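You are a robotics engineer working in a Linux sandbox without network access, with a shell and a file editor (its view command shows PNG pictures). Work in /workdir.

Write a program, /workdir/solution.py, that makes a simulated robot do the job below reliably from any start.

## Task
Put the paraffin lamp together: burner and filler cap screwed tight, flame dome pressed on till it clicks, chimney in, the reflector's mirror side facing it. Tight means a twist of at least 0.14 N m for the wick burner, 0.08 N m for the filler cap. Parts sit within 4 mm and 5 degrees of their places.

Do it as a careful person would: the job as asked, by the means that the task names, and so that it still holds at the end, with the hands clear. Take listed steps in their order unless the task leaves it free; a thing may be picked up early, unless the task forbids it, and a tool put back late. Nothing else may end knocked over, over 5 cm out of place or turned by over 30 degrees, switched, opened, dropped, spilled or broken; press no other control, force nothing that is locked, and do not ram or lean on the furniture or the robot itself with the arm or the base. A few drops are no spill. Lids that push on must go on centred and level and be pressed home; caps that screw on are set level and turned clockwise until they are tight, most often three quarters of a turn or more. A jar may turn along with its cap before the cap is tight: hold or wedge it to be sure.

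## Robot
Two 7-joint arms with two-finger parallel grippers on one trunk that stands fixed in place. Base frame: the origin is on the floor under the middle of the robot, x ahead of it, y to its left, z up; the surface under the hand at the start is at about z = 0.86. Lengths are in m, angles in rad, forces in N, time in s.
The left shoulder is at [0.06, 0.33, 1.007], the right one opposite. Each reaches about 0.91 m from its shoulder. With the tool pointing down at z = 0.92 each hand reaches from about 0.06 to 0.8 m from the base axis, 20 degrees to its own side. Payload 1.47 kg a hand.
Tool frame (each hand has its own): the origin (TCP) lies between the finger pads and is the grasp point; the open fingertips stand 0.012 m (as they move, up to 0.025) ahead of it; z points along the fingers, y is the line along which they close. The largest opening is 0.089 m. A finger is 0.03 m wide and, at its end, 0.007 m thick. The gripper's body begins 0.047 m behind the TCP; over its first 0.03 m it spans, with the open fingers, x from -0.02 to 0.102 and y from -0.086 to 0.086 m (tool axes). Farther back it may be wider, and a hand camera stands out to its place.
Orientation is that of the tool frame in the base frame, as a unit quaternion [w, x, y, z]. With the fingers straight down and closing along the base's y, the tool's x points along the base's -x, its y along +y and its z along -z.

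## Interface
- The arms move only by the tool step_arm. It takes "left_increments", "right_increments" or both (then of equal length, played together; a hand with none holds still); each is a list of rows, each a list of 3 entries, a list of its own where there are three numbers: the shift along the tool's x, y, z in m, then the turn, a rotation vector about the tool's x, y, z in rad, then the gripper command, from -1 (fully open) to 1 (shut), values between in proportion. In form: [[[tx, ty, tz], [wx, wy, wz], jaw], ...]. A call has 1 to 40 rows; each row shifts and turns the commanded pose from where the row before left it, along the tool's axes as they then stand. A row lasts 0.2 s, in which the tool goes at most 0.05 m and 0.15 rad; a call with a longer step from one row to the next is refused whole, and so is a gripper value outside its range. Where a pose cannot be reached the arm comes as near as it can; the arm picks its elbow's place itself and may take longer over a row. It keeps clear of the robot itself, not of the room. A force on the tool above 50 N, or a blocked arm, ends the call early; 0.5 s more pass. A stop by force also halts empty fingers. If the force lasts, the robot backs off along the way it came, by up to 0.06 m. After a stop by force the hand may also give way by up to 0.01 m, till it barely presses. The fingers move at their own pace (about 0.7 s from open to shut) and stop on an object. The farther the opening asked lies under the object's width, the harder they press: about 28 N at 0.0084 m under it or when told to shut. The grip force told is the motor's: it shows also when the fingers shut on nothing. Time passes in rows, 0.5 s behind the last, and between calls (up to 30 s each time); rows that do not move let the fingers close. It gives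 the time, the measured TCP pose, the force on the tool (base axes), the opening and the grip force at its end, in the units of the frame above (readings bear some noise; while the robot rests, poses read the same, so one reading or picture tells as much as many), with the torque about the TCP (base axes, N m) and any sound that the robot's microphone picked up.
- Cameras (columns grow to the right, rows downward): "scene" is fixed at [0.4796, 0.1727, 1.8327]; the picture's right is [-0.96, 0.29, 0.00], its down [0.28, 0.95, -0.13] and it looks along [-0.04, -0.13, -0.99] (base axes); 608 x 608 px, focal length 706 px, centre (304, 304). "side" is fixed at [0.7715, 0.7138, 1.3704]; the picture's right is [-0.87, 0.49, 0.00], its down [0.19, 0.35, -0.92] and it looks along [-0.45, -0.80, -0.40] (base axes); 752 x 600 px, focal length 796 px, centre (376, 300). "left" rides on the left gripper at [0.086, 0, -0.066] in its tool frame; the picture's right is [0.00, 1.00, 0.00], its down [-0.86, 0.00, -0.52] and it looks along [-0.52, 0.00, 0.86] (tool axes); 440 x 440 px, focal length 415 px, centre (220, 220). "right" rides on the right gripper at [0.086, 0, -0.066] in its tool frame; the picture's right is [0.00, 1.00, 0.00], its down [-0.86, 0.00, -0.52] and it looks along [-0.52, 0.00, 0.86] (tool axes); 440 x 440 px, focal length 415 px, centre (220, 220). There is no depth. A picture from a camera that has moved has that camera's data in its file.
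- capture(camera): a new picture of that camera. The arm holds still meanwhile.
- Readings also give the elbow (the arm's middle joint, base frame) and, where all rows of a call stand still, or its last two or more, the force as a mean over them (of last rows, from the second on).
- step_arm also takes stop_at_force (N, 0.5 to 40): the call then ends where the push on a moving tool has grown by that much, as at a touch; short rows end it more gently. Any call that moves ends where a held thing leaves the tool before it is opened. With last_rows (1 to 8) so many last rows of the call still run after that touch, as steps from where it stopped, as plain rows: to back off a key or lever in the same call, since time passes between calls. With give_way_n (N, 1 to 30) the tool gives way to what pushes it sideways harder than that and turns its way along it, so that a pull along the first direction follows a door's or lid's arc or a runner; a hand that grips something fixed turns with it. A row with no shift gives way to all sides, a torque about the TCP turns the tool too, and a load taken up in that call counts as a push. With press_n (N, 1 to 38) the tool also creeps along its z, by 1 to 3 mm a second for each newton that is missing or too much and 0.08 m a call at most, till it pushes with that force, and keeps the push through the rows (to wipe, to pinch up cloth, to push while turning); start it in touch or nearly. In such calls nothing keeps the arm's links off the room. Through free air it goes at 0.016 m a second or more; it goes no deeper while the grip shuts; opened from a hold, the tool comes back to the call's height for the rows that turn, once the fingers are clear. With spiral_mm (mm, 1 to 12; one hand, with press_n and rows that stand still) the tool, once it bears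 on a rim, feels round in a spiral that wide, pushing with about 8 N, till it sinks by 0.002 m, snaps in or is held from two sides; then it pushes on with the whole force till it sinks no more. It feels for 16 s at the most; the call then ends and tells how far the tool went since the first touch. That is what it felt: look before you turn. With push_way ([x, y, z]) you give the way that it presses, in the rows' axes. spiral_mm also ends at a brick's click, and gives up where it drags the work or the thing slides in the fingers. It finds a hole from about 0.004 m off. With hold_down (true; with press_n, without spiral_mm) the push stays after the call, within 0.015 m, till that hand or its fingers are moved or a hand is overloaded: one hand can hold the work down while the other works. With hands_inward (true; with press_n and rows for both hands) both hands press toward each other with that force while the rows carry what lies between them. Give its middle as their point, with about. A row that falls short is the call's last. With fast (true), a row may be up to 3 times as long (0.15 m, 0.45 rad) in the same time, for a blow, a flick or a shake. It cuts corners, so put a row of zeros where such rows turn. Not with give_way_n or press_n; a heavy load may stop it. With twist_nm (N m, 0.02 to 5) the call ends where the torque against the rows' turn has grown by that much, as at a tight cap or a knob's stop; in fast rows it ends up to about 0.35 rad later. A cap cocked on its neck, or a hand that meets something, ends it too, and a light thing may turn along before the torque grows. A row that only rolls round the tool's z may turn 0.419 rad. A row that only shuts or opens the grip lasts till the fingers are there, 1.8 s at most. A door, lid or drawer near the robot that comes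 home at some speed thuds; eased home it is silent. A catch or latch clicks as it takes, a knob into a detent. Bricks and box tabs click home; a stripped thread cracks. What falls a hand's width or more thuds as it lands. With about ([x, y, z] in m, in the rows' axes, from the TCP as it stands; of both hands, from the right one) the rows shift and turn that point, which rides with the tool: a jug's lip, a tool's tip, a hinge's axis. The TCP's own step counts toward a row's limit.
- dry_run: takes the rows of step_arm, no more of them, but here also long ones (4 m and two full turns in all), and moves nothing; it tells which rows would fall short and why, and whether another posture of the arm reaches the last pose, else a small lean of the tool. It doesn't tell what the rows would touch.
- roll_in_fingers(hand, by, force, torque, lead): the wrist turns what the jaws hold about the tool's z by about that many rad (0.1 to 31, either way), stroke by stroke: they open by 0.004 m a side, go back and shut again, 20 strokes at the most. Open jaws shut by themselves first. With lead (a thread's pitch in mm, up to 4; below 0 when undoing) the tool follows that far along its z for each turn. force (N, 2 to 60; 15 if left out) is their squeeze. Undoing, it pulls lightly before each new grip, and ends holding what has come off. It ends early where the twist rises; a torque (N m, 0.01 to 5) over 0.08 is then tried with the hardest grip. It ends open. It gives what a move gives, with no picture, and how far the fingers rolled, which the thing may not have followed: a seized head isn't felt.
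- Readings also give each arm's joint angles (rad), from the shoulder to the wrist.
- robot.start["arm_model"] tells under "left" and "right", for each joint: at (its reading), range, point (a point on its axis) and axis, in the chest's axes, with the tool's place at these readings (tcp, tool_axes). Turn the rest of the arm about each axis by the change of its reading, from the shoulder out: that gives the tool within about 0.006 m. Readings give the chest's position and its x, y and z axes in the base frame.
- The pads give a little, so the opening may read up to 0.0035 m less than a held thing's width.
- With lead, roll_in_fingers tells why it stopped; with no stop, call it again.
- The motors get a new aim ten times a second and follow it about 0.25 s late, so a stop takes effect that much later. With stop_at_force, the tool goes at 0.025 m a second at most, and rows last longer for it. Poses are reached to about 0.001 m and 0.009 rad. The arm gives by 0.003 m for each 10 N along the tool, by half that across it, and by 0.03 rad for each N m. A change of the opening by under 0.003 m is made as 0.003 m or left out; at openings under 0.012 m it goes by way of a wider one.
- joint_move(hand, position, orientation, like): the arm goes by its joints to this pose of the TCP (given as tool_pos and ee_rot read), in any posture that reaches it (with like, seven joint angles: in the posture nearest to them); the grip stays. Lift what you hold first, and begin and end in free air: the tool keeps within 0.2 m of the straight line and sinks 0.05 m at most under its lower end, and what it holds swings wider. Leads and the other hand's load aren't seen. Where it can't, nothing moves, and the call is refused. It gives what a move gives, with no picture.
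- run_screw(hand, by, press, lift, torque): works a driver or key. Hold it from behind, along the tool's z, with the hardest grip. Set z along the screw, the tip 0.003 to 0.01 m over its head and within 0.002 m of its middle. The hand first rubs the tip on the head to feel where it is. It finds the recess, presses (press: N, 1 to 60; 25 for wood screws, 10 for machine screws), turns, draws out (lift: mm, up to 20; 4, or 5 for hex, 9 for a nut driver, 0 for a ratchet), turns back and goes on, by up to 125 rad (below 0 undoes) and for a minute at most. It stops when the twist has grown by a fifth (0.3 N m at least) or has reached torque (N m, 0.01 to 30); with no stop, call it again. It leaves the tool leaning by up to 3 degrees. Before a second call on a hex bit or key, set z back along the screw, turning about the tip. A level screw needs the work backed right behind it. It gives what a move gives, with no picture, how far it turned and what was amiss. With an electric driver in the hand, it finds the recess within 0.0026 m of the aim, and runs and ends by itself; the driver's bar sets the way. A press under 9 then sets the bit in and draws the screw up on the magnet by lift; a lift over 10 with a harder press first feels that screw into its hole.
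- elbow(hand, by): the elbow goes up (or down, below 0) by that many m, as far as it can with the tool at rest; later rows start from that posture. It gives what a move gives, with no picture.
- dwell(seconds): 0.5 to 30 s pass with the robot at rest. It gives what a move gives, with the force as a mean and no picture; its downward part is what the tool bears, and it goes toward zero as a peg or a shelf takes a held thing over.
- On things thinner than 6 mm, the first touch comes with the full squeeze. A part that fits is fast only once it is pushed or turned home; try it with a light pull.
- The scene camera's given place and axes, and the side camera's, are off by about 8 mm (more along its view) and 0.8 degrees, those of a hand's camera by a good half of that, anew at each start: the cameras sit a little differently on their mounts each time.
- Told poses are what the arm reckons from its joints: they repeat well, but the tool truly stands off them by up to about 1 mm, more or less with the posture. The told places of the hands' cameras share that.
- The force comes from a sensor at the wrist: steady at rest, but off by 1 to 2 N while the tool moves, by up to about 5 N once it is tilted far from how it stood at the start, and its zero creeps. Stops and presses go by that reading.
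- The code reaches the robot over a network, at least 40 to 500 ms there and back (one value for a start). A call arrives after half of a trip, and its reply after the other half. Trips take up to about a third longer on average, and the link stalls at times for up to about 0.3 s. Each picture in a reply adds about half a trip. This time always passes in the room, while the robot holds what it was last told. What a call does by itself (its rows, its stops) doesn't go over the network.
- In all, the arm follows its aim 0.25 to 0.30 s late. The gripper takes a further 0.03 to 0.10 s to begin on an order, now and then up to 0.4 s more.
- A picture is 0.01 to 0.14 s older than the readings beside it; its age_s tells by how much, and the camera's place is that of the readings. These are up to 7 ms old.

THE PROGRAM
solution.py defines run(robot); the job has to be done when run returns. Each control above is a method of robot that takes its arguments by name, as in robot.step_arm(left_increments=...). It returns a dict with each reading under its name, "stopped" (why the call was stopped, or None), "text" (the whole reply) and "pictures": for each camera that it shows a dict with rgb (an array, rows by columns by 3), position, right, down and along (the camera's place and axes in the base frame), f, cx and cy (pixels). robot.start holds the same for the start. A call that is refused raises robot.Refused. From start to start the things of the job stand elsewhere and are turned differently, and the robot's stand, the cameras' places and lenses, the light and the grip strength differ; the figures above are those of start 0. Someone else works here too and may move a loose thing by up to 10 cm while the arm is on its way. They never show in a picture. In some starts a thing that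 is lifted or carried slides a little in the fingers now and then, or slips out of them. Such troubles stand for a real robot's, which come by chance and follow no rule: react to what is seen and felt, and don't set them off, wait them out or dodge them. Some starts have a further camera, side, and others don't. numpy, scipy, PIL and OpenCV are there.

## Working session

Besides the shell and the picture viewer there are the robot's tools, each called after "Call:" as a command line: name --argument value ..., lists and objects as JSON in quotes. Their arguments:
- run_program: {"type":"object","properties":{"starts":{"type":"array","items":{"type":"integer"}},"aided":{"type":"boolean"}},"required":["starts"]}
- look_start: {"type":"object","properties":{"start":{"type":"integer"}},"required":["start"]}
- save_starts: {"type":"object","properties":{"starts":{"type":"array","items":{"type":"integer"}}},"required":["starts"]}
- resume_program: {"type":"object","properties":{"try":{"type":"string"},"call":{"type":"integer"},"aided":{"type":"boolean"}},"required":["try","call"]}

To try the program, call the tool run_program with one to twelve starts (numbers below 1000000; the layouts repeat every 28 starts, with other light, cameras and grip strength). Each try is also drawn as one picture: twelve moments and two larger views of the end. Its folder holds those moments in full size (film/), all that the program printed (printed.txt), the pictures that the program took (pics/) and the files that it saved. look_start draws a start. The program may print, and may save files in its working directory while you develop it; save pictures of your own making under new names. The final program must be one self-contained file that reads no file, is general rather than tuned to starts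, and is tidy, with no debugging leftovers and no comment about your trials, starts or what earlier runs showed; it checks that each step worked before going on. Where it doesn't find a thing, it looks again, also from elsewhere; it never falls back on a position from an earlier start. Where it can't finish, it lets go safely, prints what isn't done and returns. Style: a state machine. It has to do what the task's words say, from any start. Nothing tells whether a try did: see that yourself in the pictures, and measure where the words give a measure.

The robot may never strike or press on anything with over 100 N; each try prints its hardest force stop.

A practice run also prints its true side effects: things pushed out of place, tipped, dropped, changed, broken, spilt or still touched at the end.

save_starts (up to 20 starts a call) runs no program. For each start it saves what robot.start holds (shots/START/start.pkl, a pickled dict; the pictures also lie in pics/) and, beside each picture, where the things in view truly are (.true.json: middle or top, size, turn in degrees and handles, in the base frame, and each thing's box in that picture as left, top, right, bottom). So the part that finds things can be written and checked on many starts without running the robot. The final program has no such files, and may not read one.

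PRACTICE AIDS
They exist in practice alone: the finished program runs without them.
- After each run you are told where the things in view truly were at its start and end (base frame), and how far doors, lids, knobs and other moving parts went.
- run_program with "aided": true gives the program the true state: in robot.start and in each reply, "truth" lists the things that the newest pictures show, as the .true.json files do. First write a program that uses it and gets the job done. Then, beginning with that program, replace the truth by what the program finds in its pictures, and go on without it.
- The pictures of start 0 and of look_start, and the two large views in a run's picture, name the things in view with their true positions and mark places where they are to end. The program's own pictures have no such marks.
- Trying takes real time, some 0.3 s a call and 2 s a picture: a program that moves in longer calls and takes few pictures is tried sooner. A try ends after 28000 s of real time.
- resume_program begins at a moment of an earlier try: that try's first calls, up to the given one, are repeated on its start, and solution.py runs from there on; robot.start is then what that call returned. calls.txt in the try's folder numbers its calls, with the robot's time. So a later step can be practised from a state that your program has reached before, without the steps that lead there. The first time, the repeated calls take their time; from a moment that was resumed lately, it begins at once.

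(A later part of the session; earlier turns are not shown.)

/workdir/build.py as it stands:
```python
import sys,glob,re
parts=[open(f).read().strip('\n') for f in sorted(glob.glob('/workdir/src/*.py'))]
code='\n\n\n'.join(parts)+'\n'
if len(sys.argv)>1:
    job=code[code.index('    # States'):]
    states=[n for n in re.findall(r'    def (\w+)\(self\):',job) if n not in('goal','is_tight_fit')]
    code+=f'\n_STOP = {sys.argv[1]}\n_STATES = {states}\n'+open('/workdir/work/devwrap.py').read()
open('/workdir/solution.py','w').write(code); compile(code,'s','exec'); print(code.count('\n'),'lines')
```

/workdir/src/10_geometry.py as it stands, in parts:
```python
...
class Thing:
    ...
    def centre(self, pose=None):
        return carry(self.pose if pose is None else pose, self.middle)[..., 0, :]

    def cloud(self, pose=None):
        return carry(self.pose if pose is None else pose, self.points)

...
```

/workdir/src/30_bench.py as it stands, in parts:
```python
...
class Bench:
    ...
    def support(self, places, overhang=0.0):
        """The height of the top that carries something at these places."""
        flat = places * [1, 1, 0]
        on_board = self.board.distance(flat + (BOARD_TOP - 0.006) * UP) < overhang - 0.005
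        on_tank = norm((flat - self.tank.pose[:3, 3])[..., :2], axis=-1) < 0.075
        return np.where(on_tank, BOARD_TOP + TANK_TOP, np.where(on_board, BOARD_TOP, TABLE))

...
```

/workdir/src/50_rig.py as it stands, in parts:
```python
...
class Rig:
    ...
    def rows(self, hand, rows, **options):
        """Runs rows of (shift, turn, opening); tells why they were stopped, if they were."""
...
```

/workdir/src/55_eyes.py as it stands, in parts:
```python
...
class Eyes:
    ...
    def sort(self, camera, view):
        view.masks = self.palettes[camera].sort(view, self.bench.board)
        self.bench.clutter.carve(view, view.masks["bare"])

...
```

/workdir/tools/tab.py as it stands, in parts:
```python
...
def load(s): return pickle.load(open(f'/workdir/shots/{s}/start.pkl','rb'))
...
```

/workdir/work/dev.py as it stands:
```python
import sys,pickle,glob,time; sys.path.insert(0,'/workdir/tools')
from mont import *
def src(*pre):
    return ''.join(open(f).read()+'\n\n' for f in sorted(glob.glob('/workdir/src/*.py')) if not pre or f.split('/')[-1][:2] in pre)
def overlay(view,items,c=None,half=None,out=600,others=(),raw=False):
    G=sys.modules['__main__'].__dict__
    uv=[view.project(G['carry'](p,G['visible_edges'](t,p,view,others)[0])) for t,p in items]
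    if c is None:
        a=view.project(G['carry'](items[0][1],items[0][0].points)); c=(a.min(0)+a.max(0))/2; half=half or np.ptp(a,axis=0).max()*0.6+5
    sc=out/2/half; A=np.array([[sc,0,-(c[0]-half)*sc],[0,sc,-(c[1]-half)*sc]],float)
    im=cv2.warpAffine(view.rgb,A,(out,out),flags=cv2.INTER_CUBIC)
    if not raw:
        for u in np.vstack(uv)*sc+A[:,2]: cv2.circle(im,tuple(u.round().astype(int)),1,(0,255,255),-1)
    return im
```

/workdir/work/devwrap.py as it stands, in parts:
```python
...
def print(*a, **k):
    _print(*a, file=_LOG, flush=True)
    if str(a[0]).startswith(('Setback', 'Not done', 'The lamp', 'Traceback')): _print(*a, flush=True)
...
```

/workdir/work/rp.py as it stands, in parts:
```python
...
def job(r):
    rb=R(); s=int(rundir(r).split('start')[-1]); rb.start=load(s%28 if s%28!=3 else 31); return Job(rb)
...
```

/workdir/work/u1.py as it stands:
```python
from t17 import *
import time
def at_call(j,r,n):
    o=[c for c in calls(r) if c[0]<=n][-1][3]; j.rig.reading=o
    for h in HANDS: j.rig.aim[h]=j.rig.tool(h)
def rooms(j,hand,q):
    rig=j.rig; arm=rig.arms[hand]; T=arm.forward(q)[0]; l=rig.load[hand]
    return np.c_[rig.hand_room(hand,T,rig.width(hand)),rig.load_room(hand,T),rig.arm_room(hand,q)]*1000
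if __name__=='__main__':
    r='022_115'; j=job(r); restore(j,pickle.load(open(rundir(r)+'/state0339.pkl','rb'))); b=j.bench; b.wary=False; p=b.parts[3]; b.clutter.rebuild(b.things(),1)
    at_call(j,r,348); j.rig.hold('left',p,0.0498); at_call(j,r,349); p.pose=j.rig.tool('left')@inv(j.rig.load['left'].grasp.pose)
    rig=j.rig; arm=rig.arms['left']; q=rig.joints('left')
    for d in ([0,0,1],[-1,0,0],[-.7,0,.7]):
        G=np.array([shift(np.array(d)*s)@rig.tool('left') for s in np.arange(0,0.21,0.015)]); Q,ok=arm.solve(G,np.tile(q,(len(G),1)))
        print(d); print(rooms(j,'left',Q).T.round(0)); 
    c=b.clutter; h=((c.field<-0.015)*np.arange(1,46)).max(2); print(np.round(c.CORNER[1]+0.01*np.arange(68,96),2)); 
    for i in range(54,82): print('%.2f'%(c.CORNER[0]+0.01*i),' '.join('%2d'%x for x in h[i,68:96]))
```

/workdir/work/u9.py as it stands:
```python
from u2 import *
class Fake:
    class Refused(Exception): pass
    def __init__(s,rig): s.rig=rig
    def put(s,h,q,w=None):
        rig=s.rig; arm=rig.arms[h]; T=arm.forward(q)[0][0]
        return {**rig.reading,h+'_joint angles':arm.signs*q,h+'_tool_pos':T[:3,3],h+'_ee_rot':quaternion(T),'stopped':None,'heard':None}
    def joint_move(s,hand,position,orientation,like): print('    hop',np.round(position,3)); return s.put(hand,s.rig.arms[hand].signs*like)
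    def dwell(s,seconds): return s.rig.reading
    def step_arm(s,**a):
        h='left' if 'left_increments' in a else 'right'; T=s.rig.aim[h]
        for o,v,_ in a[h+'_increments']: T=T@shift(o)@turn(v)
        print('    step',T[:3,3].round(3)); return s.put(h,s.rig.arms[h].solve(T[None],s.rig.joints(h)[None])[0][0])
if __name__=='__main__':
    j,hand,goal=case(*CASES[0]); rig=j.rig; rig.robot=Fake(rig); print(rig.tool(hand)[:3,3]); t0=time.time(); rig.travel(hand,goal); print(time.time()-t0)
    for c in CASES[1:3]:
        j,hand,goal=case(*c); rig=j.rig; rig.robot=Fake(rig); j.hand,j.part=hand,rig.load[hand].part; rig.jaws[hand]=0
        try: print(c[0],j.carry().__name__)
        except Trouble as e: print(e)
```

Call:
run_program --starts '[147,148,149,150,151,152,153,154,155,156,157,158]'

```text
start 147: the program ran to its end; ended at 868 s after 440 calls; force stops 0; side effects: none; picture: runs/025_start147/film.png
truly, at the start (base frame, m): lamp chimney middle [0.432, 0.504, 0.887], turned -69.0 degrees; lamp reflector middle [0.645, 0.28, 0.95], turned -90.0 degrees; filler cap middle [0.581, -0.055, 0.881], turned 137.0 degrees; wick burner middle [0.49, -0.069, 0.898], turned 17.0 degrees; flame dome middle [0.651, -0.155, 0.875], turned -135.0 degrees; lamp tank middle [0.547, 0.125, 0.913], turned -90.0 degrees; lamp board middle [0.572, 0.125, 0.88], turned -90.0 degrees; wiping cloth middle [0.543, -0.333, 0.863], its own corners [[0.465, -0.249, 0.866], [0.46, -0.406, 0.863], [0.617, -0.413, 0.865], [0.622, -0.256, 0.863]], 100% lying open
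truly, at the end (base frame, m): lamp chimney middle [0.548, 0.124, 1.04], turned 50.0 degrees; lamp reflector middle [0.603, 0.122, 1.004], turned -91.0 degrees; filler cap middle [0.548, 0.065, 0.936], turned 17.0 degrees; wick burner middle [0.551, 0.123, 0.954], turned 77.0 degrees; flame dome middle [0.548, 0.123, 0.973], turned 130.0 degrees
truly, parts that move: nut cracker lever turns from -75 (shut) to 4 (open) degrees: -75 at the start, -75 to -75 on the way, -75 at the end; soda maker head turns from 0 (shut) to 80 (open) degrees: 80 at the start, 80 to 80 on the way, 80 at the end; pressing cup slides from 0 (shut) to 82 (open) mm: -0 at the start, -0 to -0 on the way, -0 at the end
The lamp is together.

start 148: the program ran to its end; ended at 829 s after 402 calls; force stops 0; side effects: none; picture: runs/025_start148/film.png
truly, at the start (base frame, m): lamp chimney middle [0.536, 0.337, 0.954], turned 19.0 degrees; lamp reflector middle [0.645, 0.28, 0.95], turned -90.0 degrees; filler cap middle [0.628, 0.015, 0.881], turned -70.0 degrees; wick burner middle [0.581, -0.091, 0.898], turned -53.0 degrees; flame dome middle [0.677, 0.002, 0.887], turned 88.0 degrees; lamp tank middle [0.547, 0.125, 0.913], turned -90.0 degrees; lamp board middle [0.572, 0.125, 0.88], turned -90.0 degrees; coffee caddy middle [0.615, 0.67, 0.903], turned -90.0 degrees
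truly, at the end (base frame, m): lamp chimney middle [0.549, 0.123, 1.04], turned -26.0 degrees; lamp reflector middle [0.603, 0.123, 1.004], turned -91.0 degrees; filler cap middle [0.547, 0.065, 0.936], turned -165.0 degrees; wick burner middle [0.547, 0.12, 0.954], turned -10.0 degrees; flame dome middle [0.548, 0.123, 0.973], turned -174.0 degrees
truly, parts that move: nut cracker lever turns from -75 (shut) to 4 (open) degrees: -75 at the start, -75 to -75 on the way, -75 at the end; pressing cup slides from 0 (shut) to 82 (open) mm: -0 at the start, -0 to -0 on the way, -0 at the end
The lamp is together.

start 149: the program ran to its end; ended at 1031 s after 440 calls; force stops 0; side effects: none; picture: runs/025_start149/film.png
truly, at the start (base frame, m): lamp chimney middle [0.46, 0.382, 0.887], turned 2.0 degrees; lamp reflector middle [0.645, 0.18, 0.95], turned -90.0 degrees; filler cap middle [0.623, -0.242, 0.869], turned -83.0 degrees; wick burner middle [0.484, -0.154, 0.898], turned -99.0 degrees; flame dome middle [0.682, -0.179, 0.887], turned 2.0 degrees; water jug middle [0.632, -0.58, 0.935], turned 60.0 degrees; lamp tank middle [0.547, 0.025, 0.913], turned -90.0 degrees; wiping cloth middle [0.543, -0.433, 0.863], its own corners [[0.465, -0.349, 0.866], [0.46, -0.506, 0.863], [0.617, -0.514, 0.865], [0.622, -0.356, 0.863]], 100% lying open; lamp board middle [0.572, 0.025, 0.88], turned -90.0 degrees
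truly, at the end (base frame, m): lamp chimney middle [0.548, 0.025, 1.04], turned -95.0 degrees; lamp reflector middle [0.603, 0.024, 1.004], turned -91.0 degrees; filler cap middle [0.548, -0.033, 0.936], turned 112.0 degrees; wick burner middle [0.546, 0.026, 0.954], turned -119.0 degrees; flame dome middle [0.548, 0.025, 0.973], turned 60.0 degrees
truly, parts that move: nut cracker lever turns from -75 (shut) to 4 (open) degrees: -75 at the start, -75 to -75 on the way, -75 at the end; filter tap turns from 0 (shut) to 90 (open) degrees: 0 at the start, 0 to 0 on the way, 0 at the end; pressing cup slides from 0 (shut) to 82 (open) mm: -0 at the start, -0 to -0 on the way, -0 at the end; soda maker head turns from 0 (shut) to 80 (open) degrees: 80 at the start, 80 to 80 on the way, 80 at the end; citrus press lever turns from 0 (shut) to 100 (open) degrees: -0 at the start, -0 to -0 on the way, -0 at the end
The lamp is together.

start 150: the program ran to its end; ended at 1106 s after 455 calls; force stops 0; side effects: none; picture: runs/025_start150/film.png
truly, at the start (base frame, m): lamp chimney middle [0.628, 0.12, 0.954], turned 112.0 degrees; lamp reflector middle [0.695, 0.13, 0.95], turned -90.0 degrees; filler cap middle [0.717, -0.266, 0.869], turned 88.0 degrees; wick burner middle [0.458, -0.151, 0.889], turned 79.0 degrees; flame dome middle [0.602, -0.308, 0.875], turned 118.0 degrees; coffee caddy middle [0.665, 0.52, 0.903], turned -90.0 degrees; lamp tank middle [0.597, -0.025, 0.913], turned -90.0 degrees
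truly, at the end (base frame, m): lamp chimney middle [0.599, -0.026, 1.04], turned 64.0 degrees; lamp reflector middle [0.654, -0.025, 1.004], turned -91.0 degrees; filler cap middle [0.598, -0.083, 0.936], turned 87.0 degrees; wick burner middle [0.596, -0.027, 0.954], turned -48.0 degrees; flame dome middle [0.598, -0.025, 0.973], turned 179.0 degrees
truly, parts that move: middle table drawer slides from 0 (shut) to 312 (open) mm: 0 at the start, 0 to 0 on the way, 0 at the end; nut cracker lever turns from -75 (shut) to 4 (open) degrees: -75 at the start, -75 to -75 on the way, -75 at the end; pressing cup slides from 0 (shut) to 82 (open) mm: -0 at the start, -0 to -0 on the way, -0 at the end; left table drawer slides from 0 (shut) to 312 (open) mm: 0 at the start, 0 to 0 on the way, 0 at the end; filter tap turns from 0 (shut) to 90 (open) degrees: 0 at the start, 0 to 0 on the way, 0 at the end
The lamp is together.

start 151: the program ran to its end; ended at 1430 s after 617 calls; force stops 0; side effects: none; picture: runs/025_start151/film.png
truly, at the start (base frame, m): lamp chimney middle [0.495, 0.241, 0.954], turned -167.0 degrees; lamp reflector middle [0.595, 0.18, 0.95], turned -90.0 degrees; filler cap middle [0.628, 0.043, 0.881], turned 127.0 degrees; wick burner middle [0.638, -0.17, 0.898], turned -41.0 degrees; flame dome middle [0.358, -0.217, 0.875], turned 72.0 degrees; lamp tank middle [0.497, 0.025, 0.913], turned -90.0 degrees; lamp board middle [0.522, 0.025, 0.88], turned -90.0 degrees
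truly, at the end (base frame, m): lamp chimney middle [0.497, 0.022, 1.04], turned 148.0 degrees; lamp reflector middle [0.553, 0.022, 1.004], turned -90.0 degrees; filler cap middle [0.498, -0.035, 0.936], turned -10.0 degrees; wick burner middle [0.5, 0.021, 0.954], turned 52.0 degrees; flame dome middle [0.498, 0.023, 0.973], turned -180.0 degrees
truly, parts that move: pressing cup slides from 0 (shut) to 82 (open) mm: -0 at the start, -0 to -0 on the way, -0 at the end; nut cracker lever turns from -75 (shut) to 4 (open) degrees: -75 at the start, -75 to -75 on the way, -75 at the end; soda maker head turns from 0 (shut) to 80 (open) degrees: 80 at the start, 80 to 80 on the way, 80 at the end
Setback: the wick burner slipped out.
Setback: the wick burner slipped out.
The lamp is together.

start 152: the program ran to its end; ended at 902 s after 441 calls; force stops 0; side effects: none; picture: runs/025_start152/film.png
truly, at the start (base frame, m): lamp chimney middle [0.398, 0.435, 0.887], turned 179.0 degrees; lamp reflector middle [0.595, 0.23, 0.95], turned -90.0 degrees; filler cap middle [0.442, 0.225, 0.881], turned -47.0 degrees; wick burner middle [0.388, -0.154, 0.892], turned -127.0 degrees; flame dome middle [0.499, -0.162, 0.88], turned 138.0 degrees; lamp tank middle [0.497, 0.075, 0.913], turned -90.0 degrees; lamp board middle [0.522, 0.075, 0.88], turned -90.0 degrees; wiping cloth middle [0.493, -0.383, 0.863], its own corners [[0.415, -0.299, 0.866], [0.41, -0.456, 0.863], [0.567, -0.464, 0.865], [0.572, -0.306, 0.863]], 100% lying open; mug middle [0.636, -0.347, 0.906], turned -70.0 degrees; soda bottle middle [0.76, -0.1, 0.96], turned -90.0 degrees
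truly, at the end (base frame, m): lamp chimney middle [0.499, 0.074, 1.04], turned 16.0 degrees; lamp reflector middle [0.554, 0.073, 1.004], turned -90.0 degrees; filler cap middle [0.498, 0.015, 0.936], turned 65.0 degrees; wick burner middle [0.499, 0.071, 0.954], turned 11.0 degrees; flame dome middle [0.498, 0.073, 0.973], turned -91.0 degrees
truly, parts that move: nut cracker lever turns from -75 (shut) to 4 (open) degrees: -75 at the start, -75 to -75 on the way, -75 at the end; filter tap turns from 0 (shut) to 90 (open) degrees: 0 at the start, 0 to 0 on the way, 0 at the end
Setback: the chimney slipped out.
Setback: the chimney slipped out.
The lamp is together.

start 153: the program ran to its end; ended at 1085 s after 489 calls; force stops 0; side effects: none; picture: runs/025_start153/film.png
truly, at the start (base frame, m): lamp chimney middle [0.594, 0.374, 0.887], turned -176.0 degrees; lamp reflector middle [0.645, 0.18, 0.95], turned -90.0 degrees; filler cap middle [0.685, 0.213, 0.881], turned 158.0 degrees; wick burner middle [0.462, -0.119, 0.898], turned -115.0 degrees; flame dome middle [0.656, -0.257, 0.875], turned -126.0 degrees; lamp tank middle [0.547, 0.025, 0.913], turned -90.0 degrees; coffee caddy middle [0.615, 0.57, 0.903], turned -90.0 degrees; lamp board middle [0.572, 0.025, 0.88], turned -90.0 degrees
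truly, at the end (base frame, m): lamp chimney middle [0.548, 0.025, 1.04], turned 132.0 degrees; lamp reflector middle [0.603, 0.024, 1.004], turned -91.0 degrees; filler cap middle [0.547, -0.033, 0.936], turned -37.0 degrees; wick burner middle [0.546, 0.023, 0.954], turned -59.0 degrees; flame dome middle [0.548, 0.025, 0.973], turned 171.0 degrees
truly, parts that move: nut cracker lever turns from -75 (shut) to 4 (open) degrees: -75 at the start, -75 to -75 on the way, -75 at the end; filter tap turns from 0 (shut) to 90 (open) degrees: 0 at the start, 0 to 0 on the way, 0 at the end; soda maker head turns from 0 (shut) to 80 (open) degrees: 80 at the start, 80 to 80 on the way, 80 at the end; pressing cup slides from 0 (shut) to 82 (open) mm: -0 at the start, -0 to -0 on the way, -0 at the end
The lamp is together.

start 154: the program ran to its end; ended at 978 s after 412 calls; force stops 0; side effects: none; picture: runs/025_start154/film.png
truly, at the start (base frame, m): lamp chimney middle [0.355, 0.272, 0.887], turned 92.0 degrees; lamp reflector middle [0.695, 0.23, 0.95], turned -90.0 degrees; filler cap middle [0.485, 0.097, 0.869], turned -73.0 degrees; wick burner middle [0.538, -0.116, 0.898], turned -153.0 degrees; flame dome middle [0.712, 0.044, 0.887], turned 12.0 degrees; lamp tank middle [0.597, 0.075, 0.913], turned -90.0 degrees; lamp board middle [0.622, 0.075, 0.88], turned -90.0 degrees
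truly, at the end (base frame, m): lamp chimney middle [0.599, 0.073, 1.04], turned -91.0 degrees; lamp reflector middle [0.653, 0.072, 1.004], turned -91.0 degrees; filler cap middle [0.598, 0.015, 0.936], turned 2.0 degrees; wick burner middle [0.596, 0.074, 0.954], turned -123.0 degrees; flame dome middle [0.598, 0.073, 0.973], turned -4.0 degrees
truly, parts that move: filter tap turns from 0 (shut) to 90 (open) degrees: 0 at the start, 0 to 0 on the way, 0 at the end; nut cracker lever turns from -75 (shut) to 4 (open) degrees: -75 at the start, -75 to -75 on the way, -75 at the end
The lamp is together.

start 155: the program ran to its end; ended at 908 s after 427 calls; force stops 0; side effects: none; picture: runs/025_start155/film.png
truly, at the start (base frame, m): lamp chimney middle [0.273, 0.188, 0.887], turned -73.0 degrees; lamp reflector middle [0.595, 0.18, 0.95], turned -90.0 degrees; filler cap middle [0.546, 0.216, 0.881], turned 78.0 degrees; wick burner middle [0.661, -0.05, 0.893], turned -102.0 degrees; flame dome middle [0.498, -0.192, 0.887], turned 74.0 degrees; lamp tank middle [0.497, 0.025, 0.913], turned -90.0 degrees; lamp board middle [0.522, 0.025, 0.88], turned -90.0 degrees; soda bottle middle [0.76, -0.15, 0.96], turned -90.0 degrees
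truly, at the end (base frame, m): lamp chimney middle [0.498, 0.026, 1.04], turned 22.0 degrees; lamp reflector middle [0.553, 0.024, 1.004], turned -91.0 degrees; filler cap middle [0.497, -0.033, 0.936], turned -13.0 degrees; wick burner middle [0.496, 0.026, 0.954], turned -119.0 degrees; flame dome middle [0.498, 0.025, 0.973], turned 161.0 degrees
truly, parts that move: filter tap turns from 0 (shut) to 90 (open) degrees: 0 at the start, 0 to 0 on the way, 0 at the end; nut cracker lever turns from -75 (shut) to 4 (open) degrees: -75 at the start, -75 to -75 on the way, -75 at the end; soda maker head turns from 0 (shut) to 80 (open) degrees: 80 at the start, 80 to 80 on the way, 80 at the end
The lamp is together.

start 156: the program ran to its end; ended at 952 s after 447 calls; force stops 0; side effects: none; picture: runs/025_start156/film.png
truly, at the start (base frame, m): lamp chimney middle [0.512, 0.123, 0.954], turned -38.0 degrees; lamp reflector middle [0.695, 0.13, 0.95], turned -90.0 degrees; filler cap middle [0.545, -0.293, 0.869], turned -12.0 degrees; wick burner middle [0.73, -0.201, 0.898], turned -145.0 degrees; flame dome middle [0.483, 0.007, 0.875], turned -75.0 degrees; lamp tank middle [0.597, -0.025, 0.913], turned -90.0 degrees; lamp board middle [0.622, -0.025, 0.88], turned -90.0 degrees
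truly, at the end (base frame, m): lamp chimney middle [0.599, -0.025, 1.04], turned -20.0 degrees; lamp reflector middle [0.653, -0.026, 1.004], turned -91.0 degrees; filler cap middle [0.598, -0.083, 0.936], turned -30.0 degrees; wick burner middle [0.597, -0.023, 0.954], turned -139.0 degrees; flame dome middle [0.598, -0.025, 0.973], turned 137.0 degrees
truly, parts that move: nut cracker lever turns from -75 (shut) to 4 (open) degrees: -75 at the start, -75 to -75 on the way, -75 at the end; pressing cup slides from 0 (shut) to 82 (open) mm: -0 at the start, -0 to -0 on the way, -0 at the end; citrus press lever turns from 0 (shut) to 100 (open) degrees: -0 at the start, -0 to -0 on the way, -0 at the end; filter tap turns from 0 (shut) to 90 (open) degrees: 0 at the start, 0 to 0 on the way, 0 at the end
The lamp is together.

start 157: the program ran to its end; ended at 1468 s after 699 calls; force stops 0; side effects: none; picture: runs/025_start157/film.png
truly, at the start (base frame, m): lamp chimney middle [0.565, 0.277, 0.954], turned -177.0 degrees; lamp reflector middle [0.645, 0.28, 0.95], turned -90.0 degrees; filler cap middle [0.671, 0.142, 0.881], turned 76.0 degrees; wick burner middle [0.542, -0.09, 0.898], turned 68.0 degrees; flame dome middle [0.709, 0.059, 0.881], turned -170.0 degrees; lamp tank middle [0.547, 0.125, 0.913], turned -90.0 degrees; lamp board middle [0.572, 0.125, 0.88], turned -90.0 degrees; wiping cloth middle [0.543, -0.333, 0.863], its own corners [[0.465, -0.249, 0.866], [0.46, -0.406, 0.863], [0.617, -0.413, 0.865], [0.622, -0.256, 0.863]], 100% lying open; mug middle [0.686, -0.297, 0.906], turned -70.0 degrees
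truly, at the end (base frame, m): lamp chimney middle [0.548, 0.125, 1.04], turned 121.0 degrees; lamp reflector middle [0.603, 0.125, 1.004], turned -90.0 degrees; filler cap middle [0.671, 0.142, 0.881], turned 76.0 degrees; wick burner middle [0.55, 0.124, 0.954], turned 78.0 degrees; flame dome middle [0.548, 0.125, 0.973], turned 174.0 degrees
truly, parts that move: nut cracker lever turns from -75 (shut) to 4 (open) degrees: -75 at the start, -75 to -75 on the way, -75 at the end; pressing cup slides from 0 (shut) to 82 (open) mm: -0 at the start, -0 to -0 on the way, -0 at the end; filter tap turns from 0 (shut) to 90 (open) degrees: 0 at the start, 0 to 0 on the way, 0 at the end
Setback: no hand can get at the filler cap.
Setback: no hand can get at the filler cap.
Setback: no hand can get at the filler cap.
Setback: no hand can get at the filler cap.
Setback: no hand can get at the filler cap.
Setback: no hand can get at the filler cap.
Setback: no hand can get at the filler cap.
Setback: no hand can get at the filler cap.
Setback: no hand can get at the filler cap.
Setback: no hand can get at the flame dome.
Not done: filler cap.

start 158: the program ran to its end; ended at 1352 s after 604 calls; force stops 0; side effects: none; picture: runs/025_start158/film.png
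truly, at the start (base frame, m): lamp chimney middle [0.829, 0.314, 0.889], turned -81.0 degrees; lamp reflector middle [0.645, 0.23, 0.95], turned -90.0 degrees; filler cap middle [0.438, -0.091, 0.874], turned 0.0 degrees; wick burner middle [0.622, -0.184, 0.889], turned 176.0 degrees; flame dome middle [0.446, -0.15, 0.881], turned 66.0 degrees; lamp tank middle [0.547, 0.075, 0.913], turned -90.0 degrees; wiping cloth middle [0.543, -0.383, 0.863], its own corners [[0.465, -0.299, 0.866], [0.46, -0.456, 0.863], [0.617, -0.464, 0.865], [0.622, -0.306, 0.863]], 100% lying open; lamp board middle [0.572, 0.075, 0.88], turned -90.0 degrees; mug middle [0.686, -0.347, 0.906], turned -70.0 degrees
truly, at the end (base frame, m): lamp chimney middle [0.548, 0.073, 1.04], turned -34.0 degrees; lamp reflector middle [0.603, 0.072, 1.004], turned -91.0 degrees; filler cap middle [0.547, 0.015, 0.936], turned -95.0 degrees; wick burner middle [0.546, 0.074, 0.954], turned -109.0 degrees; flame dome middle [0.548, 0.073, 0.973], turned -136.0 degrees
truly, parts that move: nut cracker lever turns from -75 (shut) to 4 (open) degrees: -75 at the start, -75 to -75 on the way, -75 at the end; filter tap turns from 0 (shut) to 90 (open) degrees: 0 at the start, 0 to 0 on the way, 0 at the end; pressing cup slides from 0 (shut) to 82 (open) mm: -0 at the start, -0 to -0 on the way, -0 at the end; soda maker head turns from 0 (shut) to 80 (open) degrees: 80 at the start, 80 to 80 on the way, 80 at the end; grind screw turns from 0 (shut) to 60 (open) degrees: 0 at the start, 0 to 0 on the way, 0 at the end; gas button slides from 0 (shut) to 5 (open) mm: -0 at the start, -0 to -0 on the way, -0 at the end
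Setback: the wick burner is not to be found.
The lamp is together.
```

View /workdir/runs/025_start157/film.png

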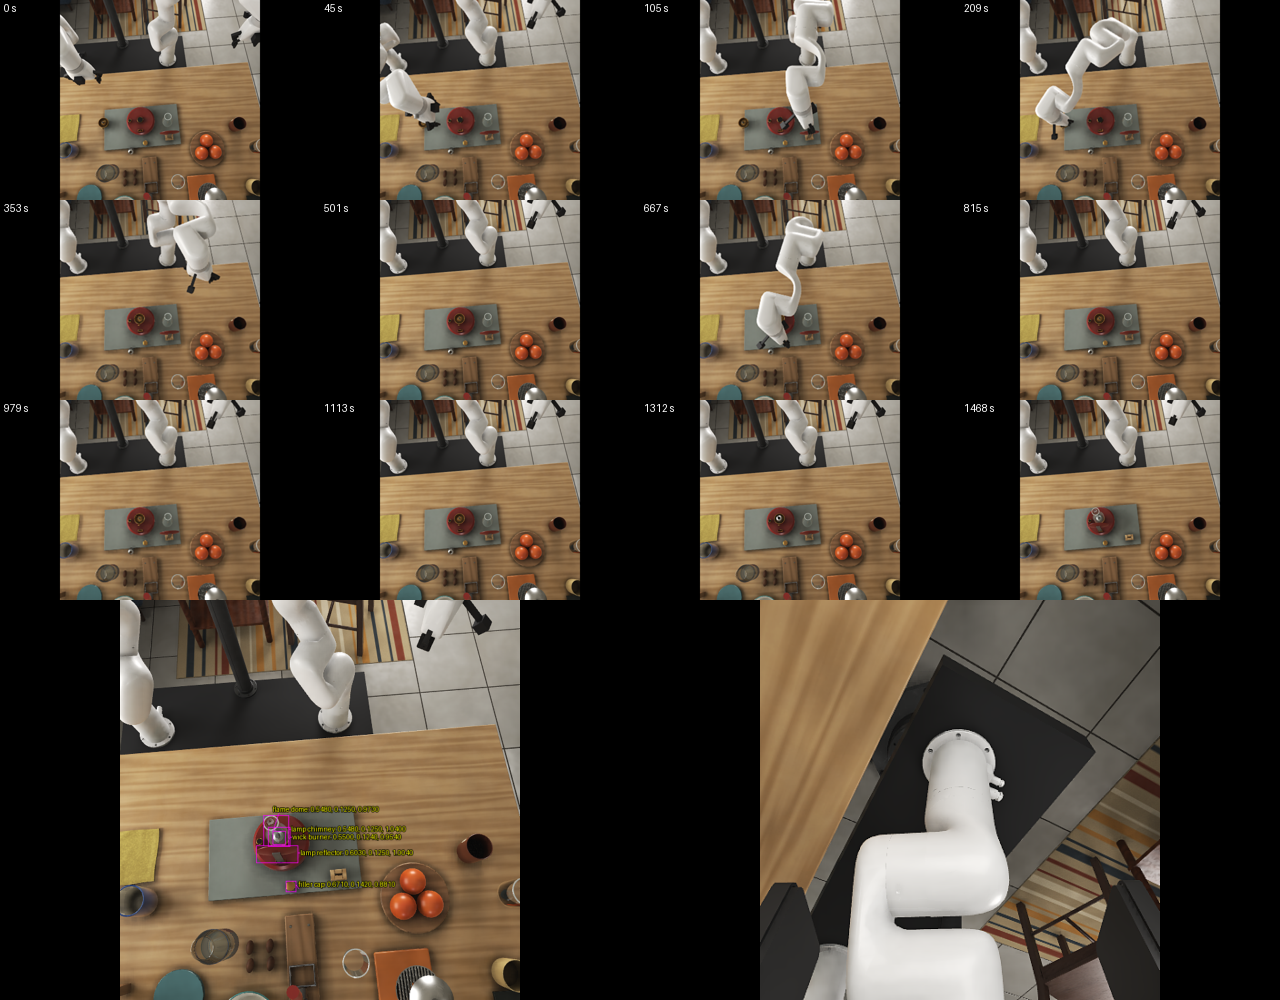

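```bash
cd /workdir && python build.py "{'pick':'flame dome'}" && cat work/u12.py | head -50; cat work/ed.py
```

```text
2233 lines
from u9 import *
for c in CASES:
    j,hand,goal=case(*c); rig=j.rig; rig.robot=Fake(rig); arm=rig.arms[hand]
    if c is CASES[0]: rig.edge_out(hand); rig.edge_out(hand)
    for t in range(5):
        t0=time.time(); R_=rig.route(hand,goal,True); print(c[0],[round(float(arm.forward(x)[0][0,2,3]),2) for x in R_],'%.1f s'%(time.time()-t0))
def sub(f,a,b):
    s=open('/workdir/src/'+f).read(); assert s.count(a)==1,(f,a,s.count(a)); open('/workdir/src/'+f,'w').write(s.replace(a,b))
def cut(f,a,b,new):
    s=open('/workdir/src/'+f).read(); assert s.count(a)==1,(f,a,s.count(a)); i=s.index(a); k=s.index(b,i+1) if b else len(s); open('/workdir/src/'+f,'w').write(s[:i]+new+s[k:])
```

```bash
cd /workdir && python build.py "{'recover':None,'pick':'flame dome'}" && cat work/u9.py | head -40; cat work/mv.py | head -40
```

```text
2233 lines
from u2 import *
class Fake:
    class Refused(Exception): pass
    def __init__(s,rig): s.rig=rig
    def put(s,h,q,w=None):
        rig=s.rig; arm=rig.arms[h]; T=arm.forward(q)[0][0]
        return {**rig.reading,h+'_joint angles':arm.signs*q,h+'_tool_pos':T[:3,3],h+'_ee_rot':quaternion(T),'stopped':None,'heard':None}
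    def joint_move(s,hand,position,orientation,like): print('    hop',np.round(position,3)); return s.put(hand,s.rig.arms[hand].signs*like)
    def dwell(s,seconds): return s.rig.reading
    def step_arm(s,**a):
        h='left' if 'left_increments' in a else 'right'; T=s.rig.aim[h]
        for o,v,_ in a[h+'_increments']: T=T@shift(o)@turn(v)
        print('    step',T[:3,3].round(3)); return s.put(h,s.rig.arms[h].solve(T[None],s.rig.joints(h)[None])[0][0])
if __name__=='__main__':
    j,hand,goal=case(*CASES[0]); rig=j.rig; rig.robot=Fake(rig); print(rig.tool(hand)[:3,3]); t0=time.time(); rig.travel(hand,goal); print(time.time()-t0)
    for c in CASES[1:3]:
        j,hand,goal=case(*c); rig=j.rig; rig.robot=Fake(rig); j.hand,j.part=hand,rig.load[hand].part; rig.jaws[hand]=0
        try: print(c[0],j.carry().__name__)
        except Trouble as e: print(e)
from rp import *
# usage: mv.py cols size run:n[:zoom[:part]] ...
ims=[]; J={}; A=sys.argv[3:]
for a in A:
    r,n,*z=a.split(':'); j=J.setdefault(r,None) or job(r); J[r]=j; v=view(j,r,int(n)); T=j.bench.things(); S=v.rgb.shape[0]
    c=np.array(v.rgb.shape[:2])/2
    if len(z)>1: c=v.project(np.array([[t for k,t in v.d['truth'].items() if z[1] in k][0]['centre']]))[0]
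    ims.append(overlay(v,[(t,t.pose) for t in T],c,S/2/abs(float(z[0]) if z else 1),out=int(sys.argv[2]),others=T,raw=not(z and float(z[0])<0)))
mont(ims,int(sys.argv[1]),'m.png',A)
```

Call:
run_program --starts '[157,158]'

```text
start 157: the program ran to its end; ended at 375 s after 165 calls; force stops 0; side effects: none; picture: runs/026_start157/film.png
truly, at the start (base frame, m): lamp chimney middle [0.565, 0.277, 0.954], turned -177.0 degrees; lamp reflector middle [0.645, 0.28, 0.95], turned -90.0 degrees; filler cap middle [0.671, 0.142, 0.881], turned 76.0 degrees; wick burner middle [0.542, -0.09, 0.898], turned 68.0 degrees; flame dome middle [0.709, 0.059, 0.881], turned -170.0 degrees; lamp tank middle [0.547, 0.125, 0.913], turned -90.0 degrees; lamp board middle [0.572, 0.125, 0.88], turned -90.0 degrees; wiping cloth middle [0.543, -0.333, 0.863], its own corners [[0.465, -0.249, 0.866], [0.46, -0.406, 0.863], [0.617, -0.413, 0.865], [0.622, -0.256, 0.863]], 100% lying open; mug middle [0.686, -0.297, 0.906], turned -70.0 degrees
truly, at the end (base frame, m): lamp chimney middle [0.565, 0.277, 0.954], turned -177.0 degrees; lamp reflector middle [0.645, 0.28, 0.95], turned -90.0 degrees; filler cap middle [0.671, 0.142, 0.881], turned 76.0 degrees; wick burner middle [0.55, 0.124, 0.954], turned 73.0 degrees; flame dome middle [0.709, 0.059, 0.88], turned -169.0 degrees; lamp tank middle [0.547, 0.125, 0.913], turned -90.0 degrees; lamp board middle [0.572, 0.125, 0.88], turned -90.0 degrees; pecan middle [0.825, 0.075, 0.87], turned -10.0 degrees; soda bottle middle [0.81, -0.05, 0.96], turned -90.0 degrees; pecan middle [0.825, 0.02, 0.87], turned -10.0 degrees; pecan middle [0.87, 0.075, 0.87], turned -10.0 degrees; nut cracker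 lever middle [0.924, 0.16, 1.066], turned to -75.0 degrees (shut -75.0, open 4.0); nut cracker middle [0.87, 0.16, 0.897], turned -90.0 degrees; pecan middle [0.87, 0.02, 0.87], turned -10.0 degrees; tumbler middle [0.88, 0.3, 0.903], turned -90.0 degrees; orange half middle [0.752, 0.452, 0.891], turned -90.0 degrees
truly, parts that move: nut cracker lever turns from -75 (shut) to 4 (open) degrees: -75 at the start, -75 to -75 on the way, -75 at the end; pressing cup slides from 0 (shut) to 82 (open) mm: -0 at the start, -0 to -0 on the way, -0 at the end
Setback: no hand can get at the filler cap.

start 158: the program ran to its end; ended at 222 s after 95 calls; force stops 0; side effects: none; picture: runs/026_start158/film.png
truly, at the start (base frame, m): lamp chimney middle [0.829, 0.314, 0.889], turned -81.0 degrees; lamp reflector middle [0.645, 0.23, 0.95], turned -90.0 degrees; filler cap middle [0.438, -0.091, 0.874], turned 0.0 degrees; wick burner middle [0.622, -0.184, 0.889], turned 176.0 degrees; flame dome middle [0.446, -0.15, 0.881], turned 66.0 degrees; lamp tank middle [0.547, 0.075, 0.913], turned -90.0 degrees; wiping cloth middle [0.543, -0.383, 0.863], its own corners [[0.465, -0.299, 0.866], [0.46, -0.456, 0.863], [0.617, -0.464, 0.865], [0.622, -0.306, 0.863]], 100% lying open; lamp board middle [0.572, 0.075, 0.88], turned -90.0 degrees; mug middle [0.686, -0.347, 0.906], turned -70.0 degrees
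truly, at the end (base frame, m): lamp chimney middle [0.829, 0.314, 0.889], turned -81.0 degrees; lamp reflector middle [0.645, 0.23, 0.95], turned -90.0 degrees; filler cap middle [0.438, -0.091, 0.874], turned 0.0 degrees; wick burner middle [0.563, -0.14, 0.903], turned 143.0 degrees; flame dome middle [0.446, -0.15, 0.881], turned 66.0 degrees; lamp tank middle [0.547, 0.075, 0.913], turned -90.0 degrees; lamp board middle [0.572, 0.075, 0.88], turned -90.0 degrees; soda bottle middle [0.81, -0.1, 0.96], turned -90.0 degrees; pecan middle [0.825, -0.03, 0.87], turned -10.0 degrees; mug middle [0.686, -0.347, 0.906], turned -70.0 degrees; pecan middle [0.825, 0.025, 0.87], turned -10.0 degrees; pecan middle [0.87, -0.03, 0.87], turned -10.0 degrees; wiping cloth middle [0.543, -0.383, 0.863], its own corners [[0.465, -0.299, 0.866], [0.46, -0.456, 0.863], [0.617, -0.464, 0.865], [0.622, -0.306, 0.863]], 100% lying open; pecan middle [0.87, 0.025, 0.87], turned -10.0 degrees; nut cracker middle [0.87, 0.11, 0.897], turned -90.0 degrees; nut cracker lever middle [0.924, 0.11, 1.066], turned to -75.0 degrees (shut -75.0, open 4.0)
truly, parts that move: nut cracker lever turns from -75 (shut) to 4 (open) degrees: -75 at the start, -75 to -75 on the way, -75 at the end; filter tap turns from 0 (shut) to 90 (open) degrees: 0 at the start, 0 to 0 on the way, 0 at the end; pressing cup slides from 0 (shut) to 82 (open) mm: -0 at the start, -0 to -0 on the way, -0 at the end
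Setback: the wick burner slipped out.
```

```bash
cd /workdir && cut -c1-200 runs/026_start157/log.txt; ls runs/026_start157/*.pkl; cat work/u2.py | head -30; cut -c1-170 runs/026_start158/log.txt | tail -12
```

```text
   0.0 CALIBRATE None #0 (1 s real)
  64.7   tank at [0.5468 0.1261 0.9123] tilt 0.0 yaw -0.09
  64.7   mount left [ 3.2  3.8  3.2  3.5 -3.3  2.8]
  64.7   mount right [-0.2 -1.9 -4.2  2.2  5.8  6.3]
  64.7   mount scene [ -6.1  -7.9  -9.6  -5.9 -14.9  -0.2]
  88.2 SURVEY None #43 (81 s real)
 109.4   shows reflector True [(50, 0.49), (54, 0.57)] at [0.6445 0.2803 0.951 ] tilt 2.0
 136.0   shows chimney True [(57, 0.63), (61, 0.58)] at [0.5643 0.2772 0.955 ] tilt 0.3
 162.9   shows wick burner True [(65, 0.75), (69, 0.7)] at [ 0.5396 -0.0883  0.8985] tilt 0.1
 178.2   shows flame dome True [(72, 0.46), (75, 0.46)] at [0.67   0.1417 0.8694] tilt 165.7
 189.4   shows filler cap True [(78, 0.73), (81, 0.62)] at [0.6702 0.1421 0.8812] tilt 0.5
 189.4 CHOOSE wick burner #81 (193 s real)
 189.4   plan ('left', 0.7, 'tool tilt 0', 'lean 0', 0.0576, None)
 189.4 PICK wick burner #81 (196 s real)
 199.7   confirm #85 [-0.1 -0.   0.3] at [ 0.5396 -0.0883  0.8985] tilt 0.1
 206.1   hold left 0.0572 part in tool [ 0.  -0.  47.4] [-0.  0. -1.]
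 207.6 CARRY wick burner #89 (211 s real)
 212.1 ALIGN wick burner #91 (216 s real)
 228.9   measure 0.63 [(93, 0.64), (98, 0.56), (102, 0.67)] misfit [ 0.7 51.7  0.3] at [0.5458 0.126  1.0049] tilt 0.3 | tank at [0.5464 0.1253 0.9123] tilt 0.0
 228.9   hold left 0.0572 part in tool [-0.9 -0.  47.4] [ 0.003 -0.001 -1.   ]
 228.9 LOWER wick burner #102 (248 s real)
 245.9    #104 step_arm stop: TOUCH heard: None
 245.9 RELEASE wick burner #104 (264 s real)
 245.9   height 0.5 [ 0.4 -0.1  0.5]
 248.8 FASTEN wick burner #106 (267 s real)
 248.8 SCREW wick burner #106 (267 s real)
 248.8   stroke ('left', 4.6)
 315.3    #123 step_arm stop: TWIST heard: None
 329.6   twists [0.14, 0.15, 0.15, 0.16, 0.18, 0.19, 0.21, 0.21, 0.23, 0.24, 0.25, 0.25, 0.25, 0.24, 0.38, 0.0]
 331.5 CHECK wick burner #140 (384 s real)
 342.8   measure 0.72 [(144, 0.73), (148, 0.68)] misfit [0.1 1.2 0.1] at [0.5466 0.1254 0.9544] tilt 0.1 | tank at [0.5467 0.1255 0.9123] tilt 0.0
 342.8 SURVEY wick burner #148 (397 s real)
 351.9 CHOOSE filler cap #152 (404 s real)
 351.9   plan None
 360.8   plan None
 366.7   plan None
 374.3   plan None
 374.3   clearing None
 374.3   plan None
 374.3   clearing None
 374.3   plan None
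 374.3   clearing None
Setback: no hand can get at the filler cap.
 374.3 RECOVER filler cap #165 (432 s real)
runs/026_start157/calls.pkl
runs/026_start157/state0081.pkl
runs/026_start157/state0152.pkl
from u1 import *
def detail(j,hand,q):
    rig=j.rig; T=rig.arms[hand].forward(q)[0][0]; g=Gripper.at(rig.width(hand)); P=carry(T,g.points); pads=g.pads; l=rig.load[hand]; loc=g.points
    if l: loc=np.vstack([loc,carry(inv(l.grasp.pose),l.part.points)]); P=carry(T,loc); pads=np.pad(pads,(0,len(l.part.points)))
    out=[]
    for name,d in [('table',P[:,2]-TABLE),('clutter',j.bench.clutter.distance(P))]+[(t.name,t.distance(P)) for t in j.bench.things() if not t.held]:
        d=d-pads; i=d.argmin()
        if d[i]<0.025: out.append('%s %.1f @%s'%(name,d[i]*1000,(loc[i]*1000).round(0)))
    return out, 'arm %.0f'%(rig.arm_room(hand,q[None])[0]*1000)
def case(r,n0,k,hand,w,nh,nc,spot=None):
    j=job(r); restore(j,pickle.load(open(rundir(r)+'/state%04d.pkl'%n0,'rb'))); b=j.bench; b.wary=False; p=b.parts[k]; b.clutter.rebuild(b.things(),1); rig=j.rig
    P=j.planner.plan(p)
    if nh:
        at_call(j,r,nh); p.pose=rig.tool(hand)@inv(P.grasp.pose); rig.hold(hand,p,w); at_call(j,r,nc); p.pose=rig.tool(hand)@inv(rig.load[hand].grasp.pose)
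        goal=j.planner.put(hand,p.place() if P.spot is None else P.spot).joints[-1]
    else:
        at_call(j,r,nc); goal=P.pick.joints[0]
    return j,hand,goal
CASES=[('022_115',339,3,'left',0.0498,348,349),('022_117',162,1,'right',.0266,171,172),('022_124',181,1,'left',.0266,189,190),('022_125',188,1,'left',.0266,0,189)]
if __name__=='__main__':
  for c in CASES:
    j,hand,goal=case(*c); rig=j.rig; q=rig.joints(hand)
    print(c[0],'start',q.round(2),detail(j,hand,q)); print('   goal',goal.round(2),detail(j,hand,goal))
    for t in range(4):
        t0=time.time()
        try: R_=rig.route(hand,goal,True); print('   ok',len(R_),'%.1f s'%(time.time()-t0))
        except Blocked as e: print('   ',e,'%.1f s'%(time.time()-t0))
 161.9   shows wick burner True [(66, 0.48), (69, 0.69)] at [ 0.6215 -0.1847  0.8868] tilt 73.7
 179.3   shows flame dome True [(72, 0.63), (76, 0.63)] at [ 0.4457 -0.1507  0.8798] tilt 26.1
 193.9   shows filler cap True [(79, 0.61), (83, 0.61)] at [ 0.4386 -0.0912  0.8732] tilt 28.7
 193.9 CHOOSE wick burner #83 (186 s real)
 193.9   plan ('right', 1.4, 'tool tilt 14', 'lean 75', 0.0576, None)
 193.9 PICK wick burner #83 (188 s real)
 211.3   confirm #90 [ 0.4 -0.8 -0.3] at [ 0.6215 -0.1847  0.8868] tilt 73.7
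 218.2   hold right 0.0571 part in tool [42.1 -0.  23.2] [-0.966 -0.    -0.259]
 219.9 CARRY wick burner #94 (205 s real)
 222.1    #95 joint_move stop: stopped (right hand): the held thing left the tool; the commanded pose is now the measured one heard: None
Setback: the wick burner slipped out.
 222.1 RECOVER wick burner #95 (208 s real)
```

```bash
cd /workdir/work && cat rp.py | head -40; cat > v1.py <<'E'
from rp import *
import glob
j=job('026_157'); b=j.bench; seen=set(); rows=[]
for f in sorted(glob.glob('/workdir/runs/0[12]*/state*.pkl')):
    try: d=pickle.load(open(f,'rb'))
    except Exception: continue
    T=d['things']; b.board.pose=T['board']['pose']; b.tank.pose=T['tank']['pose']
    if b.tank.pose is None: continue
    for p in b.parts:
        t=T[p.name]
        if t['pose'] is None or t['held'] or t['mounted']: continue
        key=(f.split('/')[-2],p.name,tuple(t['pose'][:3,3].round(4)))
        if key in seen: continue
        seen.add(key); c=p.cloud(t['pose']); s=(b.support(c)-c[:,2]).max()
        rows.append((round(s*1000,1),key[0],f[-8:-4],p.name,p.centre(t['pose']).round(3),round(np.degrees(np.arccos(np.clip(t['pose'][2,2],-1,1))))))
rows.sort(key=lambda r:-r[0]); print(len(rows))
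for r in rows[:22]+rows[-8:]: print(*r)
E
OMP_NUM_THREADS=1 python v1.py; ls ../runs/025_start158/pics | grep png | tr '\n' ' '
```

```text
from dev import *
exec(src())
np.set_printoptions(precision=4,suppress=True,linewidth=200)
import glob
class R:
    class Refused(Exception): pass
def rundir(r): return sorted(glob.glob('/workdir/runs/%s'%(r.replace('_','_start') if '_' in r else r+'*')))[0]
def restore(j,d):
    b=j.bench; j.rig.reading=d['reading']
    for t in (b.board,b.tank,*b.parts):
        for k,x in d['things'][t.name].items(): setattr(t,k,x)
    for c,m in d['mounts'].items(): j.eyes.mounts[c].change=m.copy()
    for c,(bo,ta) in d['palettes'].items():
        p=Palette.__new__(Palette); p.board,p.table=bo,ta; j.eyes.palettes[c]=p
    for h,l in d['load'].items(): j.rig.load[h]=l and Load([p for p in b.parts if p.name==l[0]][0],Grasp(*l[1]))
    for h in HANDS: j.rig.aim[h]=j.rig.tool(h)
    if 'empty' in d: b.clutter.empty=np.unpackbits(d['empty'])[:b.clutter.empty.size].reshape(b.clutter.empty.shape)>0; b.clutter.rebuild(b.things())
def job(r):
    rb=R(); s=int(rundir(r).split('start')[-1]); rb.start=load(s%28 if s%28!=3 else 31); return Job(rb)
def rec(r,n): return pickle.load(open(rundir(r)+'/views/%04d.pkl'%n,'rb'))
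def view(j,r,n,sort=False):
    d=rec(r,n); restore(j,d); rig=j.rig
    v=View(d['pic'],j.eyes.mounts[d['camera']],[(Gripper.at(rig.width(h)),rig.tool(h)) for h in HANDS],np.vstack([rig.balls(h) for h in HANDS])); v.n=n; v.d=d; v.camera=d['camera']
    if sort: v.masks=j.eyes.palettes[d['camera']].sort(v,j.bench.board)
    return v
def calls(r): return pickle.load(open(rundir(r)+'/calls.pkl','rb'))
if __name__=='__main__':
    r=sys.argv[1]; j=job(r); ims=[]; N=eval(sys.argv[2])
    for n in N:
        v=view(j,r,n); T=j.bench.things()
        ims.append(overlay(v,[(t,t.pose) for t in T],np.array(v.rgb.shape[:2])/2,v.rgb.shape[0]/2,out=int(sys.argv[4]) if len(sys.argv)>4 else 600,others=T,raw=len(sys.argv)>5))
    mont(ims,int(sys.argv[3]) if len(sys.argv)>3 else 3,'m.png',N)
530
61.9 015_start9 0847 reflector [0.579 0.021 0.886] 77
18.9 026_start157 0081 flame dome [0.67  0.142 0.869] 166
11.5 015_start10 0078 wick burner [ 0.456 -0.152  0.887] 73
11.5 020_start105 0091 wick burner [ 0.725 -0.279  0.887] 73
11.5 020_start107 0158 wick burner [ 0.401 -0.14   0.886] 74
11.4 020_start102 0090 wick burner [ 0.622 -0.184  0.886] 75
11.3 023_start122 0095 wick burner [ 0.456 -0.152  0.887] 73
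11.2 017_start22 0113 wick burner [ 0.519 -0.136  0.899] 74
11.2 020_start106 0121 wick burner [ 0.474 -0.051  0.887] 74
11.2 022_start122 0095 wick burner [ 0.456 -0.152  0.887] 73
11.2 023_start133 0196 wick burner [0.455 0.239 0.887] 75
11.2 026_start158 0083 wick burner [ 0.621 -0.185  0.887] 74
11.1 017_start18 0083 wick burner [ 0.622 -0.184  0.887] 74
11.1 023_start133 0087 wick burner [ 0.725 -0.279  0.887] 74
11.0 023_start133 0160 wick burner [ 0.727 -0.279  0.887] 74
10.9 019_start60 0108 wick burner [ 0.767 -0.129  0.887] 74
10.9 020_start102 0125 wick burner [ 0.63  -0.115  0.899] 74
10.8 019_start62 0164 wick burner [0.352 0.    0.887] 74
10.7 020_start104 0204 wick burner [0.443 0.217 0.887] 74
10.6 023_start130 0085 wick burner [ 0.622 -0.184  0.887] 75
7.3 020_start107 0932 reflector [0.709 0.168 0.87 ] 94
6.3 020_start104 1594 chimney [0.666 0.199 0.897] 99
-2.0 020_start105 2545 chimney [0.671 0.3   0.889] 96
-2.0 020_start106 0093 chimney [0.515 0.319 0.888] 96
-2.0 023_start134 0092 chimney [0.514 0.318 0.889] 94
-2.3 019_start61 0092 chimney [0.499 0.42  0.889] 96
-2.5 017_start31 0093 chimney [ 0.818 -0.021  0.889] 96
-2.6 022_start117 0090 chimney [0.5   0.42  0.889] 96
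-2.8 019_start53 0550 reflector [0.661 0.134 0.888] 104
-2.8 019_start54 1037 reflector [ 0.706 -0.022  0.881] 94
000_left.png 000_right.png 000_scene.png 000_side.png 006_scene.png 007_left.png 008_right.png 013_left.png 018_left.png 022_left.png 027_left.png 035_right.png 040_right.png 044_right.png 049_right.png 053_right.png 057_right.png 060_scene.png 065_left.png 069_left.png 074_left.png 079_left.png 087_right.png 092_right.png 097_right.png 102_right.png 107_right.png 110_right.png 115_right.png 119_right.png 123_right.png 127_right.png 130_right.png 134_right.png 137_right.png 140_right.png 144_right.png 150_left.png 154_left.png 158_left.png 163_left.png 167_left.png 172_right.png 175_right.png 178_right.png 182_right.png 185_right.png 189_right.png 193_right.png 196_right.png 199_right.png 204_right.png 207_right.png 211_right.png 215_right.png 219_right.png 224_right.png 227_right.png 231_right.png 235_scene.png 239_right.png 243_right.png 249_right.png 258_right.png 261_left.png 265_left.png 278_left.png 313_left.png 317_left.png 322_scene.png 327_right.png 343_scene.png 348_right.png 352_right.png 356_right.png 361_right.png 370_right.png 374_left.png 378_left.png 390_left.png 465_left.png 469_left.png 473_scene.png 478_left.png 486_left.png 491_right.png 495_right.png 507_left.png 520_left.png 524_left.png 528_scene.png 531_left.png 536_left.png 553_scene.png 557_left.png 560_left.png 563_left.png 568_left.png 578_left.png 582_right.png 585_right.png 608_right.png 612_right.png 616_scene.png 620_left.png 629_left.png 634_right.png 638_right.png 648_left.png 655_right.png 
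```

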